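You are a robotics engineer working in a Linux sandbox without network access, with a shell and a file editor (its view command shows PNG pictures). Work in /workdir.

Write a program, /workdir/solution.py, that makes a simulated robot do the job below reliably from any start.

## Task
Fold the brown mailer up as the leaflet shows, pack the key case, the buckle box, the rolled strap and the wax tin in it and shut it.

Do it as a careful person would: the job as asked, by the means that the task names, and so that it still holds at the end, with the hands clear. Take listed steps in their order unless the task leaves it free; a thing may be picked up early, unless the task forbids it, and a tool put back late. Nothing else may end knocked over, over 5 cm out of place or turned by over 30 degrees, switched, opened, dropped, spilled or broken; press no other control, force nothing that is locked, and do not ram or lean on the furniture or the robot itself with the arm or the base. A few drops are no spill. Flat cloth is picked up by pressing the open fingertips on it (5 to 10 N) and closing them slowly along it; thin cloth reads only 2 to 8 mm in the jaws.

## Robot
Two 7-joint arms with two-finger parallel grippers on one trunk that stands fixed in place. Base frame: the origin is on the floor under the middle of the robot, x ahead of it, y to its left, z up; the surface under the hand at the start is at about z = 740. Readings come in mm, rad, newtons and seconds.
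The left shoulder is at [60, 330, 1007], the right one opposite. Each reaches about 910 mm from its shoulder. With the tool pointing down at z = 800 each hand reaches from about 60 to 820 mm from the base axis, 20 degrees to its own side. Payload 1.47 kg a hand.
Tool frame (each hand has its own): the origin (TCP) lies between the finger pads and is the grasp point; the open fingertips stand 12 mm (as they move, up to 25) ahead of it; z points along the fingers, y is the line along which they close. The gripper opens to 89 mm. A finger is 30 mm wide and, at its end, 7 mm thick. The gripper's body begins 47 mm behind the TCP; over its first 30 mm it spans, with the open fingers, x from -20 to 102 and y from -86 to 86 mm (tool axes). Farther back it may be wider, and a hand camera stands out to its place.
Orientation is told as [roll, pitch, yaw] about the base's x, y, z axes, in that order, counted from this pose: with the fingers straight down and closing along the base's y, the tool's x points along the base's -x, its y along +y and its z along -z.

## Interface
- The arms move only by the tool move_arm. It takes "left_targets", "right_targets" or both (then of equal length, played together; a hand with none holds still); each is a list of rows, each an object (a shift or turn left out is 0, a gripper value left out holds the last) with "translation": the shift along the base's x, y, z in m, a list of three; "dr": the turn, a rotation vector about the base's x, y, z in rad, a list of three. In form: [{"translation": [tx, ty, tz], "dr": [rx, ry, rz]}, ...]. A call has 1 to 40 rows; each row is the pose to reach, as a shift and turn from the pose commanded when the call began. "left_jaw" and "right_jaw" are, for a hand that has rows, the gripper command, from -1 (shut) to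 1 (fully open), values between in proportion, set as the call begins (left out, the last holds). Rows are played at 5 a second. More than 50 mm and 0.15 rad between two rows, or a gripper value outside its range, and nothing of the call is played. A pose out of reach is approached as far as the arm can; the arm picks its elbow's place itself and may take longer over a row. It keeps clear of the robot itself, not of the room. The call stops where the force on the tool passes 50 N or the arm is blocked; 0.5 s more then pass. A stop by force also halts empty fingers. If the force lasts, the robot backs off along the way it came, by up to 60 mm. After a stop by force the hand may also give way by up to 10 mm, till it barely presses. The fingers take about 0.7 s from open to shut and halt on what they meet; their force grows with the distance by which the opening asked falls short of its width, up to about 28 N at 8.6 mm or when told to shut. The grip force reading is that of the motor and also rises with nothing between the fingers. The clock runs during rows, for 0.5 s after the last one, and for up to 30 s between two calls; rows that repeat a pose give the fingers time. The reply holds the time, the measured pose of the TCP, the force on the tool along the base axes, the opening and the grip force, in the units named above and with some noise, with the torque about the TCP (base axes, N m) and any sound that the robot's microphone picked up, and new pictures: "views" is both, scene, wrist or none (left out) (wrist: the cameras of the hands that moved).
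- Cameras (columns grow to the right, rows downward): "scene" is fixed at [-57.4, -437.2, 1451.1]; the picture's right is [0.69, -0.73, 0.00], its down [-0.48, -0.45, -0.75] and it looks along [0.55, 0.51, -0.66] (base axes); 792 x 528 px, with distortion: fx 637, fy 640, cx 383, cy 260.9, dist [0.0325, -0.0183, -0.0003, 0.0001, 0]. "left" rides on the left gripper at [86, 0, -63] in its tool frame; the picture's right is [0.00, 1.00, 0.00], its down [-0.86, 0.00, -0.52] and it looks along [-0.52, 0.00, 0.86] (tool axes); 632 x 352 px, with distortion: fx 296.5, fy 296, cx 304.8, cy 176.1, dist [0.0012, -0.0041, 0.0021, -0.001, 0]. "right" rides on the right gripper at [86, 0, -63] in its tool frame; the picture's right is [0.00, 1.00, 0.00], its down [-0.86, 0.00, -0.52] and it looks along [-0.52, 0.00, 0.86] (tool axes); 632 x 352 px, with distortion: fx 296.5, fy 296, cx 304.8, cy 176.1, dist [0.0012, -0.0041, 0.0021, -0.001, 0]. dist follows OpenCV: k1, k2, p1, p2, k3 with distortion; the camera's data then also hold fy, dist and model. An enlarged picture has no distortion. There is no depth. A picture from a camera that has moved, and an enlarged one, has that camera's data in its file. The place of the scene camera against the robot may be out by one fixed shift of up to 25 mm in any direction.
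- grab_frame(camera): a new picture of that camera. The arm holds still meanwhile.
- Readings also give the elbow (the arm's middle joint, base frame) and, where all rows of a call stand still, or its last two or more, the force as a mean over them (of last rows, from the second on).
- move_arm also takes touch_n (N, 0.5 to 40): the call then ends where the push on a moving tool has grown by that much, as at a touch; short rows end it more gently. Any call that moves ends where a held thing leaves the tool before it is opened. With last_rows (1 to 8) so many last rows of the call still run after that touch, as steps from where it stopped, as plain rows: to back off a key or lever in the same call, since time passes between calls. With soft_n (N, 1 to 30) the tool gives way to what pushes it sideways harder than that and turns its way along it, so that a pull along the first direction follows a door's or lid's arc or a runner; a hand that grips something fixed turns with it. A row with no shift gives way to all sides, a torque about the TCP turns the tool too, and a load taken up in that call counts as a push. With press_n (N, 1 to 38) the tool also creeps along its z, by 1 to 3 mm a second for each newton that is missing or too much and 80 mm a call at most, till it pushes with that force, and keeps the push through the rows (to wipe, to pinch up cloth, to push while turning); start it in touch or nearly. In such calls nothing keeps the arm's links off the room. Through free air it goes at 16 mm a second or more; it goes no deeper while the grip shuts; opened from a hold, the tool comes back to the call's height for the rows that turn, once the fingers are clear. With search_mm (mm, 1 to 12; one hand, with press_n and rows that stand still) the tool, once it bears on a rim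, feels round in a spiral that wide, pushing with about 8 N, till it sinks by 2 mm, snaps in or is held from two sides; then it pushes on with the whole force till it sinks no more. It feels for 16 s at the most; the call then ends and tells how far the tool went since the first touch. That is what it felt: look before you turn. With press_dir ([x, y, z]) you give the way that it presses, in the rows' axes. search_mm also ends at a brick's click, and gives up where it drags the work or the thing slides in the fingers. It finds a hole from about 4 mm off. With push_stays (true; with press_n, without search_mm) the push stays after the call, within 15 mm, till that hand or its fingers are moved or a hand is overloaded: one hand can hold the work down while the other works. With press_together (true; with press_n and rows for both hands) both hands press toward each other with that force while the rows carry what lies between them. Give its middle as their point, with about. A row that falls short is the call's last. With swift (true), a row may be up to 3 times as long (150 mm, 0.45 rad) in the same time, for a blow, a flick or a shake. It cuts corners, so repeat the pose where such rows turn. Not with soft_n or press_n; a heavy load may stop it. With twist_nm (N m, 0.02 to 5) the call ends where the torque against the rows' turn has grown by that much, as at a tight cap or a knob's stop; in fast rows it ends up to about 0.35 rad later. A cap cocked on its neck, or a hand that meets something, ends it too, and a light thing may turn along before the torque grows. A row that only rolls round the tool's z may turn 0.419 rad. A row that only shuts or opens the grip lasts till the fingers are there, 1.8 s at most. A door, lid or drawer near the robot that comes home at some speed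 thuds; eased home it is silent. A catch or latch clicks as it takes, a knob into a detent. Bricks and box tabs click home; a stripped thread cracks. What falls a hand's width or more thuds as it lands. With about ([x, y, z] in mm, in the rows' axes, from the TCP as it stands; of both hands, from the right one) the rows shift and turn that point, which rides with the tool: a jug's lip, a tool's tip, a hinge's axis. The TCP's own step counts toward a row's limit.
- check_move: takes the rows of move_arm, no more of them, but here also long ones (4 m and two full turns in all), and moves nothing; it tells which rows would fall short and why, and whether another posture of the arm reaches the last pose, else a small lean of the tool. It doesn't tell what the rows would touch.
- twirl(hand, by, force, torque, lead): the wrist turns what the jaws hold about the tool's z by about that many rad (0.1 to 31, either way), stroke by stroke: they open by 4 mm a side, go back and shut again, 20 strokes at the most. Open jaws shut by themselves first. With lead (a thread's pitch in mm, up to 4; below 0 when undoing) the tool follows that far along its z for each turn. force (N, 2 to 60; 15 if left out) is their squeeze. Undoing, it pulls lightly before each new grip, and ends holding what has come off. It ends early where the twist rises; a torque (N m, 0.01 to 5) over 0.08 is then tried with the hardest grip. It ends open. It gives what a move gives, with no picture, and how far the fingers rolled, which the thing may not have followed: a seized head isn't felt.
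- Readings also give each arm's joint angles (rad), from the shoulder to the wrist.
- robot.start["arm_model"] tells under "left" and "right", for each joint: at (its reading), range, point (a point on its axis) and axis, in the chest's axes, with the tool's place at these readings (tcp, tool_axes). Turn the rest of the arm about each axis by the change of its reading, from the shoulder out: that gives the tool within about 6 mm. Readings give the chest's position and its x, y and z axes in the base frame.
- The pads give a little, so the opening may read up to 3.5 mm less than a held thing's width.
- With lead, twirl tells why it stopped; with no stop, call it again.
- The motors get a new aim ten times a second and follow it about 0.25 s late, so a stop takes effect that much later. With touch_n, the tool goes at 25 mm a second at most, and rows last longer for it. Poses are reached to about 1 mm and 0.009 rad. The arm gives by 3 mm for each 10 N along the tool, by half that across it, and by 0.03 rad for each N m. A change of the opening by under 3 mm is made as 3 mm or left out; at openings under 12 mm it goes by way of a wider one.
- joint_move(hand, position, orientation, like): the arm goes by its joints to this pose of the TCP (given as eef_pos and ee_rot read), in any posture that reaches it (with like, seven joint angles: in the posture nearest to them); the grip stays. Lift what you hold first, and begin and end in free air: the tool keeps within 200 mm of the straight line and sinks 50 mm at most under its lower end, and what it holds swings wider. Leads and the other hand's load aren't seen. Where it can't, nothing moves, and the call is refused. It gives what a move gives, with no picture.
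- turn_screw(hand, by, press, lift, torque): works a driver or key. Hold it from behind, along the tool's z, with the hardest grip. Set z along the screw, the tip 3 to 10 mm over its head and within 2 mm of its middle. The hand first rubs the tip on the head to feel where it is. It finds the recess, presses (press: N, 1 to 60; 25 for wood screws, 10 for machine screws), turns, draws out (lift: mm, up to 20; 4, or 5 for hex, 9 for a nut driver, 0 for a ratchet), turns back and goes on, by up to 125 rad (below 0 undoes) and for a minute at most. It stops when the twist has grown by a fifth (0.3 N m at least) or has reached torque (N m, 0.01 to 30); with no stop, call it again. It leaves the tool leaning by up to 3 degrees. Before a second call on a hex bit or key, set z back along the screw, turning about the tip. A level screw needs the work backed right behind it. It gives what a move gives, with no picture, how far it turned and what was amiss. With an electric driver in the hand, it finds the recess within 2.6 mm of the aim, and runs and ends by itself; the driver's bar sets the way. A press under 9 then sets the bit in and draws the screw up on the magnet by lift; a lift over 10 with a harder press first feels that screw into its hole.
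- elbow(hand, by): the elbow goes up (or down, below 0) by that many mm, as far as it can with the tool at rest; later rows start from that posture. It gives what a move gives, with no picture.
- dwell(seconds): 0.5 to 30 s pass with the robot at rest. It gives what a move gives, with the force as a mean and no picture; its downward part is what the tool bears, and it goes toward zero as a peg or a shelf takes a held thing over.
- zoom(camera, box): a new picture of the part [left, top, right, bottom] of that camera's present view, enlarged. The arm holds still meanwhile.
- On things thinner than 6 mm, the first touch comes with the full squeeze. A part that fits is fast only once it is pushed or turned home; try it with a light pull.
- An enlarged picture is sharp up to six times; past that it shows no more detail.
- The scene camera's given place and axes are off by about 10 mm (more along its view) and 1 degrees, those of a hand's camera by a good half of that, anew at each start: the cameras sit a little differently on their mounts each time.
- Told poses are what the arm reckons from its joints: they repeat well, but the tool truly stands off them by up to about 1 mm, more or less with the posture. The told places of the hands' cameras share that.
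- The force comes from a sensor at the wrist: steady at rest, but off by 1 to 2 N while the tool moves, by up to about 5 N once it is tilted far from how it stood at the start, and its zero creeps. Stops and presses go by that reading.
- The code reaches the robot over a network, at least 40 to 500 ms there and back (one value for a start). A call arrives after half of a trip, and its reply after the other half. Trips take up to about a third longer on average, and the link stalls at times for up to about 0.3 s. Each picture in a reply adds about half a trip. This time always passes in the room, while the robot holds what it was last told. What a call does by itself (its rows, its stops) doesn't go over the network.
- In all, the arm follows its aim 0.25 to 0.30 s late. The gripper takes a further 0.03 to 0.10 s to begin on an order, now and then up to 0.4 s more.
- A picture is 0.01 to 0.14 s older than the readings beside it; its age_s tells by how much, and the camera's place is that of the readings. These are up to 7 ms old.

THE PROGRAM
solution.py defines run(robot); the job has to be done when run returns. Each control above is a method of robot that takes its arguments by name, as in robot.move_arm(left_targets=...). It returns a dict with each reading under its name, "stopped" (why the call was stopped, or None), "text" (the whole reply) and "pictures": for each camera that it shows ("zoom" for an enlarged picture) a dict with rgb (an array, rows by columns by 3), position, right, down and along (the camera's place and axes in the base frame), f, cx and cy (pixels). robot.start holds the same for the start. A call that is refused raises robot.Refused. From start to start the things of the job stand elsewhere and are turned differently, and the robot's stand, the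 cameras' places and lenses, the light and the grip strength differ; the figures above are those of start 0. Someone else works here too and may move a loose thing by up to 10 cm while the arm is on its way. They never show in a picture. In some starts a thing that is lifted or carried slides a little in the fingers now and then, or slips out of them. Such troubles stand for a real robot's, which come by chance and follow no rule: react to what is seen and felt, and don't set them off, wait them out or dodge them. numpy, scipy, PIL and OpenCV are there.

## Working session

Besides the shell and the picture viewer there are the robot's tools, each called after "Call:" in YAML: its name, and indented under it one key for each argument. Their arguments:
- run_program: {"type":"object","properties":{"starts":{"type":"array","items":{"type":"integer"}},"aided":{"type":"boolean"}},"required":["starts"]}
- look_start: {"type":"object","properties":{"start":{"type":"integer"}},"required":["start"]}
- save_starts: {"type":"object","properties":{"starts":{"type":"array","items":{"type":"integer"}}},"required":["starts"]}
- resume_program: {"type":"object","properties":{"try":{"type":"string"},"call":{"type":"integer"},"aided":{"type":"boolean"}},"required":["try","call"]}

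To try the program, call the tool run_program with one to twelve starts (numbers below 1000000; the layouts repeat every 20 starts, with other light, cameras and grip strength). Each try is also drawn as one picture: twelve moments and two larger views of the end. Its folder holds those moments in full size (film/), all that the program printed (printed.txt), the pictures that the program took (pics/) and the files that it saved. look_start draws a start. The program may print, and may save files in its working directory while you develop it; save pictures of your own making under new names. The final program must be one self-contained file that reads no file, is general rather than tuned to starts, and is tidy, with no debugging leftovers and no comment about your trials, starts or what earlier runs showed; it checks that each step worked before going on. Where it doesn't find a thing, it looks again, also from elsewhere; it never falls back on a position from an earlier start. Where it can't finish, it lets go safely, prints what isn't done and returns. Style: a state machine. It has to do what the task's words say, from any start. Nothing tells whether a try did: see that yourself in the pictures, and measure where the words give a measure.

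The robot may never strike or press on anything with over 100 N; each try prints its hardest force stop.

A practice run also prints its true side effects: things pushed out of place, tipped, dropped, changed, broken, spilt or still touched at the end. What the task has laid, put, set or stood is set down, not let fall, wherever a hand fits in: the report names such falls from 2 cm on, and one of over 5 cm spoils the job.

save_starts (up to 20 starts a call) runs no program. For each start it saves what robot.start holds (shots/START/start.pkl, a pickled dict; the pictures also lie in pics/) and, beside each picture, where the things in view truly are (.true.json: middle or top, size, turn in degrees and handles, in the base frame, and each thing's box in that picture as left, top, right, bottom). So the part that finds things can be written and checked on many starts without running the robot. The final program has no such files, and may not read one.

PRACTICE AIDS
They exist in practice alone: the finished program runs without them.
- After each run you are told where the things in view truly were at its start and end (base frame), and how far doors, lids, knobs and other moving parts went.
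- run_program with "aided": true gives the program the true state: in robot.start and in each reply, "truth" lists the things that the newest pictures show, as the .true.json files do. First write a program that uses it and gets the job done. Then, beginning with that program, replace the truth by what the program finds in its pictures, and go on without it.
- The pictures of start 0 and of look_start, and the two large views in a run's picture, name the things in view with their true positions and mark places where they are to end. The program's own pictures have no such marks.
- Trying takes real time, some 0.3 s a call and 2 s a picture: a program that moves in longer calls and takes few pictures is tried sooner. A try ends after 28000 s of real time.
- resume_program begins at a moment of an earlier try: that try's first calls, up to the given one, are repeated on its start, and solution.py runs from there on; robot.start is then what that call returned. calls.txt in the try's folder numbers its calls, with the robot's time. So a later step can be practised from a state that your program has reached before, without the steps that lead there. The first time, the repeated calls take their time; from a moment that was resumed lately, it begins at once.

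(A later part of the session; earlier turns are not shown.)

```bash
        arms.move({side: [above(arms.aim[side]), Pose(aside[side], arms.aim[side].R)] for side in goals}, jaws)
        for side, goal in goals.items():
            arms.swing_to(side, Pose(aside[side], goal.R), goal)
        arms.move({side: above(goal) for side, goal in goals.items()}, hold=1)
        self.look()
        arms.move(goals)

    # ------------------------------------------------------------ moving the mailer

    def goal_frame(self, station):
        """Chooses the mailer's place at a station, and gives the way there in its present frame."""
        place = self.places[id(station)] = self.room.choose(self.mailer.place, station)
        goal = self.mailer.frame.inverse() @ self.mailer.moved(place).frame
        return place, [Pose().towards(goal, part) for part in sweep(0, 1, 0.1)]

    def drag(self):
        """Slides the flat blank along with a fingertip in each of two opposite notches."""
        arms = self.arms
        self.approach({side: in_notch(side, 8, 15) for side in HAND}, {LEFT: 0, RIGHT: 0})
        place, way = self.goal_frame(FOR_WALLS)
        arms.move({side: [in_notch(side, 8, 0.3), in_notch(side, 0.5, 0.3)] for side in HAND}, step=5, hold=1)
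        arms.move({side: [frame @ in_notch(side, 0.5, 0.3) for frame in way] for side in HAND}, step=15, hold=1)
        self.adopt(self.mailer.moved(place))
        arms.move({side: [in_notch(side, 6, 2), in_notch(side, 6, 60)] for side in HAND}, step=20)

    def shift(self, station):
        """Slides the mailer along by its front wall."""
        arms, grip = self.arms, fingers(vec(-64.5, 30, 30), lean(-X, 1), -Y)
        self.approach({RIGHT: grip + Z * 55}, {RIGHT: 34})
        place, way = self.goal_frame(station)
        arms.move({RIGHT: grip}, step=15, hold=1)
        arms.grip([RIGHT], 1.5, 5)
        arms.move({RIGHT: [frame @ grip for frame in way]}, step=10, hold=1)
        self.adopt(self.mailer.moved(place))
        arms.open(RIGHT, 24)
        arms.move({RIGHT: grip + Z * 70})

    # ------------------------------------------------------------ folding

    def pry(self, side, pose, inward, along, squeeze, resistance, last, ease):
        """Lifts a flat panel by the friction of a finger that is pressed against its edge.

        `pose`, `inward` and `along` give, for each angle, the finger's pose, the way it presses and the way it goes.
        """
        arms, off, extra, done = self.arms, pose(0) - inward(0) * 8, 0, 0

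        def wanted(angle):
            return squeeze * np.interp(angle, [18, 40], [1, ease])

        def pushing(angle, down=0):
            force = (wanted(angle) + extra) * inward(angle) + resistance * min(angle / 15, 1) * along(angle)
            return arms.bearing(side, pose(angle), force - Z * down)

        def felt(angle):
            return (free - arms.force(side)) @ inward(angle)

        arms.move({side: [off + Z * 10, off + Z * 2]}, step=8, hold=3)
        free = arms.force(side)
        arms.move({side: [off.towards(pose(0), 0.3) - Z * 1.5, pushing(0, 2.5), pushing(0, 0.5)]}, step=4, hold=3)
        for _ in range(4):
            if abs(squeeze - felt(0)) < 0.1 * squeeze:
                break
            extra += np.clip(1.3 * (squeeze - felt(0)), -4, 5)
            arms.move({side: pushing(0, 0.5)}, step=4, hold=3)
        for stop in (3, 7, 13, 22, 33, last):
            arms.move({side: [pushing(angle) for angle in sweep(done, stop, 1 if stop < 10 else 2)]}, hold=3)
            if felt(stop) < 1.2:
                raise Trouble("the finger slipped off the edge")
            extra, done = extra + np.clip(wanted(stop) - felt(stop), -2, 3), stop
        arms.dwell(3)

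    def back_wall(self):
        """Pries the lid and the back wall up, then bends the wall past upright so that it stays."""
        arms, angle = self.arms, self.mailer.angles["back"]
        floor, flap = standing(-35, 0, vec(-1, -0.3, 0), 25, vec(0.3, 1, 0)), standing(-15, -198, -Y, 15, X)
        start = at_wing_edge(0, 180) + Z * 10 if angle < 8 else at_wing_edge(max(angle - 8, 6), 182, 0, 15)
        self.approach({LEFT: start, RIGHT: floor + Z * 14}, {LEFT: PRY_OPENING, RIGHT: 0})
        arms.press(RIGHT, floor, vec(2, 0, -28))
        self.expect({"back": 76})
        if angle < 8:
            self.pry(LEFT, at_wing_edge, lambda a: -vec(cos(a), 0.3, sin(a)), lambda a: vec(-sin(a), 0, cos(a)),
                     8.5, 1.5, 52, 0.8)
            arms.move({LEFT: [at_wing_edge(a, np.interp(a, [14, 26, 44], [180, 171, 168])) for a in sweep(52, 14, 4)]})
        first = max(angle - 8, 10)
        arms.move({LEFT: at_wing_edge(first, 176, 22, 15)}, hold=2)
        arms.move({LEFT: [behind_lid(a) for a in sweep(first, 106, 3)]}, hold=10)
        arms.move({LEFT: [behind_lid(a) for a in sweep(106, 38, 6)]})
        arms.move({RIGHT: [floor, floor + Z * 20, floor + vec(-20, -198, 20), flap + Z * 20]}, step=30)
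        arms.press(RIGHT, flap, -Z * 28)
        arms.move({LEFT: [behind_lid(a) for a in sweep(38, 138, 3.2)]}, hold=1)
        arms.dwell(5)
        arms.move({LEFT: [behind_lid(a) for a in sweep(138, 60, 6)]}, hold=1)
        arms.move({LEFT: [behind_lid(60), behind_lid(60) + vec(0, 130, 30)], RIGHT: [flap, flap + Z * 60]})

    def front_wall(self):
        """Pries the front wall up, pushes it upright and then presses it far over so that it stays."""
        arms, angle = self.arms, self.mailer.angles["front"]
        floor, flap = standing(8, 84, Y, 33, Y), standing(24, 150, Y, 25, Y)
        first = max(angle - 8, 16)

        def pushing(a, share=1):
            force = vec(np.interp(a, [0, 90, 125], [0, 4, 2]), 0, np.interp(a, [0, 90, 125], [4.5, 0, -4]))
            return arms.bearing(RIGHT, at_front_edge(a, 62, np.interp(a, [20, 100], [13, 10]), 20), share * force)

        def pressing(a, share=1):
            way = unit(vec(sin(a), 0, cos(a) - np.interp(a, [90, 140], [0, 0.6])))
            return arms.bearing(RIGHT, on_front_wall(a), share * np.interp(a, [45, 90, 135, 152], [0, 4, 7, 14]) * way)

        start = at_front_edge(0, 70) + Z * 10 if angle < 16 else at_front_edge(first, 72, 0, 20)
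        self.approach({LEFT: floor + Z * 14, RIGHT: start}, {LEFT: 0, RIGHT: PRY_OPENING})
        self.expect({"front": 89})
        if angle < 16:
            arms.press(LEFT, floor, vec(-6, 0, -30))
            self.pry(RIGHT, at_front_edge, lambda a: vec(cos(a), 0, -sin(a)), lambda a: vec(sin(a), 0, cos(a)),
                     13, 4, 48, 0.85)
            arms.move({RIGHT: [at_front_edge(a, np.interp(a, [20, 34, 48], [70, 61, 59])) for a in sweep(48, 20, 4)]})
        arms.move({RIGHT: at_front_edge(first, 68, 13, 20)}, hold=2)
        arms.move({LEFT: [floor, floor + Z * 14, flap + Z * 14]}, step=25)
        arms.press(LEFT, flap, vec(-2, 0, -30))
        arms.move({RIGHT: [pushing(a) for a in sweep(first, 105, 3)]}, hold=5)
        arms.move({RIGHT: [pushing(a, 0.3) for a in sweep(105, 50, 8)] + [pushing(50, 0) + vec(-25, 0, 45)]})
        arms.move({RIGHT: [pressing(38) + Z * 50, pressing(38) + Z * 45, pressing(38)]}, {RIGHT: 0}, step=15)
        arms.move({RIGHT: [pressing(a) for a in (*sweep(38, 128, 4), *sweep(128, 151, 1.5))]}, hold=1)
        arms.dwell(8)
        arms.move({RIGHT: [pressing(a, 0.3) for a in sweep(151, 70, 5)]}, hold=1)
        arms.move({RIGHT: [on_front_wall(70), on_front_wall(70) + Z * 70],
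                   LEFT: [flap, flap + Z * 15, flap + vec(-20, 90, 60)]})
        self.mailer = self.mailer.changed({"left front ear": -19, "right front ear": -19})

    def ears(self, side):
        """Bends each ear of one side far in, so that it springs back to about square."""
        arms, floor = self.arms, on_floor(-side)
        self.approach({side: on_ear(side, "front", 87, -38, 47, 4) + side * Y * 60, -side: floor + Z * 14},
                      {LEFT: 0, RIGHT: 0})
        arms.press(-side, floor, -Z * 25)
        for wall, wall_angle, first in (("front", 87, -38), ("back", 76, -22)):
            tip = partial(on_ear, side, wall, wall_angle)
            self.expect({f"{HAND[side]} {wall} ear": 80})
            if wall == "back":
                arms.move({side: tip(first, 47, 4) + side * Y * 75 + Z * 10}, hold=1)
            arms.move({side: tip(first, 47, 4)}, step=20)
            arms.move({side: [tip(a, np.interp(a, [0, 40], [47, 42])) for a in sweep(first, 143, 5)]}, hold=2)
            arms.dwell(4)
            arms.move({side: [tip(a) for a in sweep(143, 55, 10)] + [tip(55) + side * Y * 85]}, hold=1)
        arms.move({-side: [floor, floor + Z * 15]})

    def lift_side(self, side):
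        """Pries a side flap up until it keeps enough of a slope for a finger to get under it."""
        arms, edge = self.arms, partial(at_side_edge, side)
        floor = standing(-3, side * 55, -side * Y, 10, -side * Y)
        self.approach({side: edge(0) + vec(-8, 0, 12), -side: floor + Z * 14}, {LEFT: 0, RIGHT: 0})
        arms.press(-side, floor, vec(-3, 0, -32))
        self.expect({HAND[side] + " outer": 17})
        self.pry(side, edge, lambda a: X, lambda a: vec(0, -side * sin(a), cos(a)), 5.8, 1.7, 42, 0.9)
        arms.move({side: [arms.bearing(side, edge(a), X * np.interp(a, [18, 30], [0, 5])) for a in sweep(42, 18, 4)]
                   + [edge(18) - X * 10]})
        arms.move({side: [edge(18) - X * 10, edge(18) + vec(-10, side * 60, 0), above(under_side(side, 11, 150), 110)],
                   -side: [floor, floor + Z * 30, above(on_floor(-side))]}, step=25, hold=1)

    def roll_side(self, side):
        """Raises a side wall, rolls its inner wall over the ears and presses its tabs into the floor."""
        arms, name, floor = self.arms, HAND[side], on_floor(-side)
        start = under_side(side, 11, 150)
        if np.linalg.norm(arms.aim[side].p - above(start, 110).p) < 10:
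            self.look()
            arms.move({side: start, -side: floor + Z * 14})
        else:
            self.approach({side: start, -side: floor + Z * 14}, {LEFT: 0, RIGHT: 0})
        arms.press(-side, floor, -Z * 25)
        self.expect({name + " outer": 90, name + " top": 88, name + " inner": 92})
        arms.move({side: [under_side(side, a, np.interp(a, [40, 75], [113, 118])) for a in (11, *sweep(11, 78, 4))]
                   + [rolling(side, 0, 0, 35)]}, step=15, hold=1)
        arms.move({side: rolling(side, 0, 60, 35)}, {side: 60}, hold=1)
        arms.move({side: [rolling(side, a, 60, np.interp(a, [0, 85], [35, 30])) for a in sweep(0, 85, 5)]}, hold=2)
        if self.mailer.angles[HAND[-side] + " inner"] < 85:
            self.square_walls(-side)
        for angle, opening, tilt in ((108, 53, 20), (125, 46, 12), (140, 40, 6), (150, 34, 0)):
            arms.move({side: rolling(side, angle, opening, tilt, 85)}, {side: opening}, step=4, hold=3)
        arms.move({side: across_side(side, 93, 25)}, {side: 26}, step=2, hold=3)
        for out, height in ((96, 26), (98, 28), (99.5, 30), (99.5, 32)):
            arms.move({side: across_side(side, out, height)}, {side: 0}, step=1, hold=6)
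            if arms.opening(side) < 11:
                break
        arms.move({side: across_side(side, 99.5, 23)}, step=2, hold=8)
        if not 7 < arms.opening(side) < 11:
            raise Trouble(f"the {name} wall is {arms.opening(side):.1f} mm thick")
        top = across_side(side, 98, 72.5)
        arms.move({side: across_side(side, 99.5, 26)}, {side: 30}, hold=2)
        arms.move({side: top + Z * 16}, step=15, hold=1)
        arms.move({side: top + Z * 14}, {side: 0}, hold=1)
        arms.press(side, top, -Z * 22)
        arms.dwell(2)
        arms.move({side: [top, top + Z * 5, top + Z * 60]}, step=20)
        arms.move({-side: [arms.pose(-side) + Z * height for height in (0, 8, 90)]}, step=20)
        self.mailer = self.mailer.changed({"front": 88.5, "back": 88.5, name + " front ear": 90, name + " back ear": 90})

    def square_walls(self, side):
        """Draws the front and back walls upright by the ears of one side, so that the other side can roll over."""
        arms = self.arms
        arms.move({side: [on_floor(side) + Z * height for height in (0, 5, 85)]}, step=25)
        for wall, first, force in (("front", 84, 3), ("back", 70, 6)):
            tip = partial(over_ear, side, wall)
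            arms.move({side: [tip(first, 25), tip(first, 3)]}, step=25, hold=1)
            arms.move({side: [arms.bearing(side, tip(a), -Z * np.interp(a - first, [0, 4], [0, force]))
                              for a in sweep(first, 87.5, 1.5)]}, hold=3)
            if wall == "front":
                arms.move({side: [tip(88, 3), tip(88, 30)]}, step=15)

    # ------------------------------------------------------------ packing

    def find_goods(self, name):
        """Looks down on the board, and on its surroundings if need be, until this thing is found."""
        near = self.goods[name].p[:2] if name in self.goods else self.board
        for shift in ((0, 0), (110, 0), (-110, 0), (0, 170), (0, -120)):
            spot = np.clip(near + shift, (330, -350), (640, 120))
            view = self.look_from(RIGHT, self.arms.frame.inverse() @ viewing(vec(*spot, TABLE), lean(-X, 8), -X, 380))
            found = {other: find_good(GOODS[other], view, spot) for other in GOODS if other not in self.packed}
            self.goods.update({other: pose for other, pose in found.items() if pose})
            if found[name]:
                return
        raise Trouble(f"the {name} is not to be seen")

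    def grip_yaw(self, name):
        """The thing's yaw, of those that it looks the same at, that suits the wrist and leaves the fingers room."""
        good, pose = GOODS[name], self.goods[name]
        best = np.degrees(np.arctan2(pose.p[1] + 330, pose.p[0] - 60)) - 88
        if good.length != good.width:
            return best + (pose.yaw - best + 90) % 180 - 90
        others = [self.goods[other](corners(GOODS[other])).mean(0) for other in self.goods.keys() - self.packed - {name}]
        tips = both_sides([(0, good.width / 2 + 18)])

        def room(yaw):
            ends = level_pose(*pose.p, yaw)([(x, y, 10) for x, y in tips])
            return min([60, *(np.linalg.norm(ends - other, axis=1).min() for other in others)]) + yaw / 100

        return max(best + np.arange(-75, 76, 15), key=room)

    def pick(self, name):
        """Grips a thing and lifts it a little. Returns its place in the mailer's frame (x, y, z, yaw)."""
        arms, good, grip = self.arms, GOODS[name], on_good(GOODS[name])

        def place():
            return vec(*arms.frame.inverse()(self.goods[name].p), self.grip_yaw(name) - arms.frame.yaw)

        for attempt in range(3):
            if attempt or name not in self.goods:
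                self.find_goods(name)
            pose = level_pose(*place()) @ grip
            arms.swing_to(RIGHT, pose + Z * 130, pose)
            views = []
            for height in (90, 32):
                arms.move({RIGHT: level_pose(*place()) @ grip + Z * height}, {RIGHT: good.width + 20}, hold=2)
                views.append(self.view("right"))
                pose, share = fit_good(good, views, self.goods[name])
                if share < 0.7:
                    break
                self.goods[name] = pose
            else:
                break
        else:
            raise Trouble(f"the {name} is not where it was seen")
        pose = level_pose(*place()) @ grip
        arms.move({RIGHT: pose + Z * 28}, hold=1)
        arms.move({RIGHT: pose}, step=5, hold=1, touch_n=6)
        if arms.pose(RIGHT).p[2] > pose.p[2] + 6:
            raise Trouble(f"the fingers came down on the {name}")
        arms.grip([RIGHT], good.width - 4, good.width + 3)
        self.held = name
        self.carry([pose + Z * 30], 10)
        return place()

    def carry(self, way, step):
        self.arms.move({RIGHT: way}, step=step, hold=2, carrying=True)
        name = self.held
        if self.arms.opening(RIGHT) < GOODS[name].width - 4:
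            self.held = None
            del self.goods[name]
            self.board = tool_pose(self.arms.last, RIGHT).p[:2]
            raise Trouble(f"the {name} slipped out")

    def set_down(self, depth):
        """Lowers what is held until it touches, by `depth` at the most, and lets go of it."""
        arms = self.arms
        arms.move({RIGHT: arms.aim[RIGHT] - Z * depth}, step=max(1.5, depth / 30), touch_n=3, carrying=True)
        rest = arms.pose(RIGHT) + Z * 0.5
        arms.move({RIGHT: rest}, {RIGHT: GOODS[self.held].width + 5}, hold=3)
        self.held = None
        arms.move({RIGHT: [rest + Z * 25, rest + Z * 90]}, step=15)

    def pack(self, name):
        arms, good, grip = self.arms, GOODS[name], on_good(GOODS[name])
        aside = Pose((-30, -215, 150), arms.aim[RIGHT].R)
        arms.move({RIGHT: [above(arms.aim[RIGHT]), aside], LEFT: above(arms.aim[LEFT])})
        if np.linalg.norm(arms.aim[LEFT].p - post(LEFT).p) > 30:
            arms.move({LEFT: Pose((-30, 270, 200), arms.aim[LEFT].R)})
            arms.swing_to(LEFT, post(LEFT), post(LEFT))
        start = self.pick(name)
        x, y, yaw = good.spot
        wait = vec(min(x, 0), -200, 80, yaw)
        self.carry([level_pose(*(start + (wait - start) * part + vec(0, 0, 30 * (1 - part), 0))) @ grip
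                    for part in sweep(0, 1, 0.25)], 25)
        self.look()
        self.carry([level_pose(x, y, 84, yaw) @ grip], 25)
        held, share = fit_good(good, [self.view("right")], arms.frame @ arms.pose(RIGHT) @ grip.inverse(), (4, 0, 4, 0))
        slide = (arms.frame.inverse()(held.p) - vec(x, y, 84)) * (share > 0.5)
        self.carry([level_pose(*(vec(x, y, height) - slide), yaw) @ grip for height in (84, CARD + 10)], 25)
        self.set_down(16)
        self.goods[name] = arms.frame @ level_pose(x, y, CARD, yaw)
        self.packed.add(name)
        if good.pushed:
            self.push(good)
            self.goods[name] = arms.frame @ level_pose(x, good.pushed, CARD, yaw)

    def push(self, good):
        """Pushes a thing towards the side of the box."""
        arms, way, high = self.arms, np.sign(good.pushed), vec(-30, 0, 130)
        start = partial(beside_good, good, good.spot[1] - way * 6)
        arms.move({RIGHT: [Pose(high, arms.aim[RIGHT].R), Pose(high, start(0).R), start(32)]}, {RIGHT: 16}, hold=1)
        arms.move({RIGHT: start(6)}, step=4, touch_n=5)
        arms.move({RIGHT: beside_good(good, good.pushed, 6)}, step=4, hold=2)
        arms.move({RIGHT: [beside_good(good, good.pushed - way * 5, height) for height in (6, 100)]}, step=25)

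    def check_goods(self):
        """Looks into the box: each thing must lie on its floor, clear of where the wings and the tuck go."""
        arms = self.arms
        arms.move({RIGHT: viewing(vec(5, 0, 10), lean(-X, 14), -X, 250)}, {RIGHT: 80}, hold=2)
        view = self.view("right")
        for name, good in GOODS.items():
            pose, share = fit_good(good, [view], self.goods[name], (8, 8, 0, 8))
            if share < 0.6:
                self.packed.remove(name)
                del self.goods[name]
        if len(self.packed) == len(GOODS):
            self.checked.add("goods")

    # ------------------------------------------------------------ shutting

    def wings(self):
        """Folds both wings, steers them into the box and presses the lid down far enough to keep them there."""
        arms = self.arms
        self.approach({side: on_wing(side, 0, 0, 15, 50) for side in HAND}, {LEFT: 26, RIGHT: 26})
        arms.move({side: on_wing(side, 0, 0, 15) for side in HAND}, step=20, hold=1)
        arms.grip(HAND, 1.5, 5)
        self.expect({"lid": 51, "left wing": 88, "right wing": 88})
        arms.move({side: [on_wing(side, a, 0, 15) for a in sweep(0, 100, 5)] for side in HAND}, hold=2)
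        for side in HAND:
            arms.open(side, 12)
            arms.move({side: on_wing(side, 100)}, hold=1)
            arms.grip([side], 1.5, 5)
        arms.move({side: [on_wing(side, 100, a) - Z * min(1, a / 6) for a in sweep(0, 45, 3)] for side in HAND}, hold=2)
        arms.move({side: [on_wing(side, a, 45) - Z for a in sweep(100, 91, 3)] for side in HAND}, hold=1)
        for side in HAND:
            clear = on_wing(side, 90, 45, 2, 28)
            arms.move({side: on_wing(side, 91, 45)}, {side: 14}, hold=3)
            arms.move({side: [clear, clear + side * Y * 70, fingers(vec(-10, side * 190, 170), Z, X)]}, step=15, hold=1)
            if side == LEFT:
                over = on_lid(42, 95, 30, 35)
                arms.move({LEFT: [over + vec(0, 130, 20), over, on_lid(42, 95, 30, 5)]}, {LEFT: 0}, step=20)
                arms.move({LEFT: [on_lid(a, 95, 30) for a in (43, 45)]}, step=3, hold=2)
        arms.move({LEFT: [on_lid(a, 67 / sin(a), 30) for a in sweep(45, 72, 1.5)]}, hold=5)
        arms.move({LEFT: [on_lid(a, 67 / sin(a), 30) for a in sweep(72, 42, 3)] + [on_lid(42, 100, 30, 35)]}, hold=2)

    def brace(self, right):
        """Sets the left hand against the back of the box, while the right one goes to a pose beside it."""
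        arms = self.arms
        if np.linalg.norm(arms.aim[LEFT].p - behind_box().p) > 10:
            arms.move({LEFT: Pose(behind_box(30).p + Z * 120, arms.aim[LEFT].R)}, {LEFT: 56})
            arms.swing_to(LEFT, behind_box(25) + Z * 110, behind_box())
            arms.swing_to(RIGHT, *right)
            self.look()
            arms.move({LEFT: [behind_box(12) + Z * 60, behind_box(12)]}, step=20, hold=1)
            arms.move({LEFT: behind_box(-3)}, step=3, hold=2)
            self.adopt(self.mailer.moved((*self.mailer.frame(-3 * X)[:2], self.mailer.place[2])))
        else:
            arms.swing_to(RIGHT, *right)
            self.look()

    def braced(self, force):
        return self.arms.bearing(LEFT, behind_box(), -X * force)

    def crease_tuck(self):
        """Pinches the tuck and twists it over, pushing it towards the lid so that the lid stays where it is."""
        arms, lid = self.arms, 46

        def pinch(angle, force):
            return arms.bearing(RIGHT, on_tuck(lid, angle), force * vec(sin(lid), 0, -cos(lid)))

        self.brace((on_tuck(lid, 0, 130), on_tuck(lid, 45)))
        arms.move({RIGHT: [on_tuck(lid, 0, 45), on_tuck(lid, 0)]}, {RIGHT: 50}, step=15, hold=1)
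        arms.grip([RIGHT], 1.5, 5)
        self.expect({"tuck": 52})
        arms.move({RIGHT: pinch(0, 6), LEFT: self.braced(6 * sin(lid))}, step=2, hold=3)
        arms.move({RIGHT: [pinch(a, 6) for a in sweep(0, 96, 3)]}, hold=3)
        arms.dwell(3)
        back = [(a, np.interp(a, [52, 75], [0, 6])) for a in sweep(96, 52, 4)]
        arms.move({RIGHT: [pinch(a, force) for a, force in back],
                   LEFT: [self.braced(force * sin(lid)) for _, force in back]}, hold=2)
        arms.move({RIGHT: on_tuck(lid, 52)}, {RIGHT: 24}, hold=4)
        arms.move({RIGHT: [on_tuck(lid, 52, 45), on_tuck(lid, 52, 130)]}, step=20)
        self.mailer = self.mailer.changed({"lid": lid})

    def shut(self):
        """Bends the tuck under, steers it in behind the front wall and presses the lid home."""
        arms = self.arms
        keys = np.array([(44, 50, 44, 0), (52, 66, 43, 1), (55, 85, 41, 3), (56, 112, 38, 4.5), (63, 112, 36, 4.5),
                         (71, 104, 33, 4), (75, 101, 29, 4)])  # lid, tuck, radius of the fingertip on the tuck, force
        first = astride_tuck(*keys[0, :3])
        self.brace((first + vec(0, -150, 60), astride_tuck(58, 90, 40)))
        arms.move({RIGHT: [first + Z * 40, first + Z * 5]}, {RIGHT: 54}, step=25)
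        self.expect({"lid": 90, "tuck": 89})
        for start, end in zip(keys, keys[1:]):
            way = [start + (end - start) * part for part in sweep(0, 1, 3 / (abs(end - start) @ (2, 1, 0, 0)))]
            arms.move({RIGHT: [arms.bearing(RIGHT, astride_tuck(lid, tuck, radius),
                                            force * lid_panel("tuck", lid, tuck).R[:, 2])
                               for lid, tuck, radius, force in way],
                       LEFT: [self.braced(max(0, -force * cos(lid + tuck) - 2)) for lid, tuck, _, force in way]}, hold=2)
        last = lid_panel("lid", keys[-1, 0]).inverse() @ astride_tuck(*keys[-1, :3])
        rear = last(vec(0, 27 * np.sign(last.R[0, 1]), tip_reach(54)))
        way = [fingers(lid_panel("lid", lid)(rear), lean(X, tilt), -Y, 54, X) for lid, tilt in ((75, 0), (76, 10), (83, 8))]
        arms.move({LEFT: [behind_box(10), behind_box(10) + Z * 90, behind_box(10) + vec(-60, 240, 120)]}, step=25)
        arms.move({RIGHT: way}, step=3, hold=2)
        arms.move({RIGHT: way[-1] + Z * 60}, step=8)
        arms.move({RIGHT: [on_lid(68, 108, -20, 25), on_lid(68, 108, -20, 3)]}, {RIGHT: 0}, step=20)
        arms.move({RIGHT: [on_lid(a, 108, -20) for a in (*sweep(68, 86, 2), *sweep(86, 93, 0.5))]}, hold=4)
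        arms.move({RIGHT: [on_lid(90, 108, -20, gap) for gap in (10, 80)]}, step=15)

    def check_box(self):
        """Stands back, gives the lid time to spring open if it will, and measures it."""
        self.withdraw()
        self.arms.dwell(5)
        self.measure()
        if self.mailer.angles["lid"] > 85:
            self.checked.add("box")
E
cat > src/f_main.py <<'E'


def run(robot):
    Job(robot).run()
E
```

```text
(no output)
```

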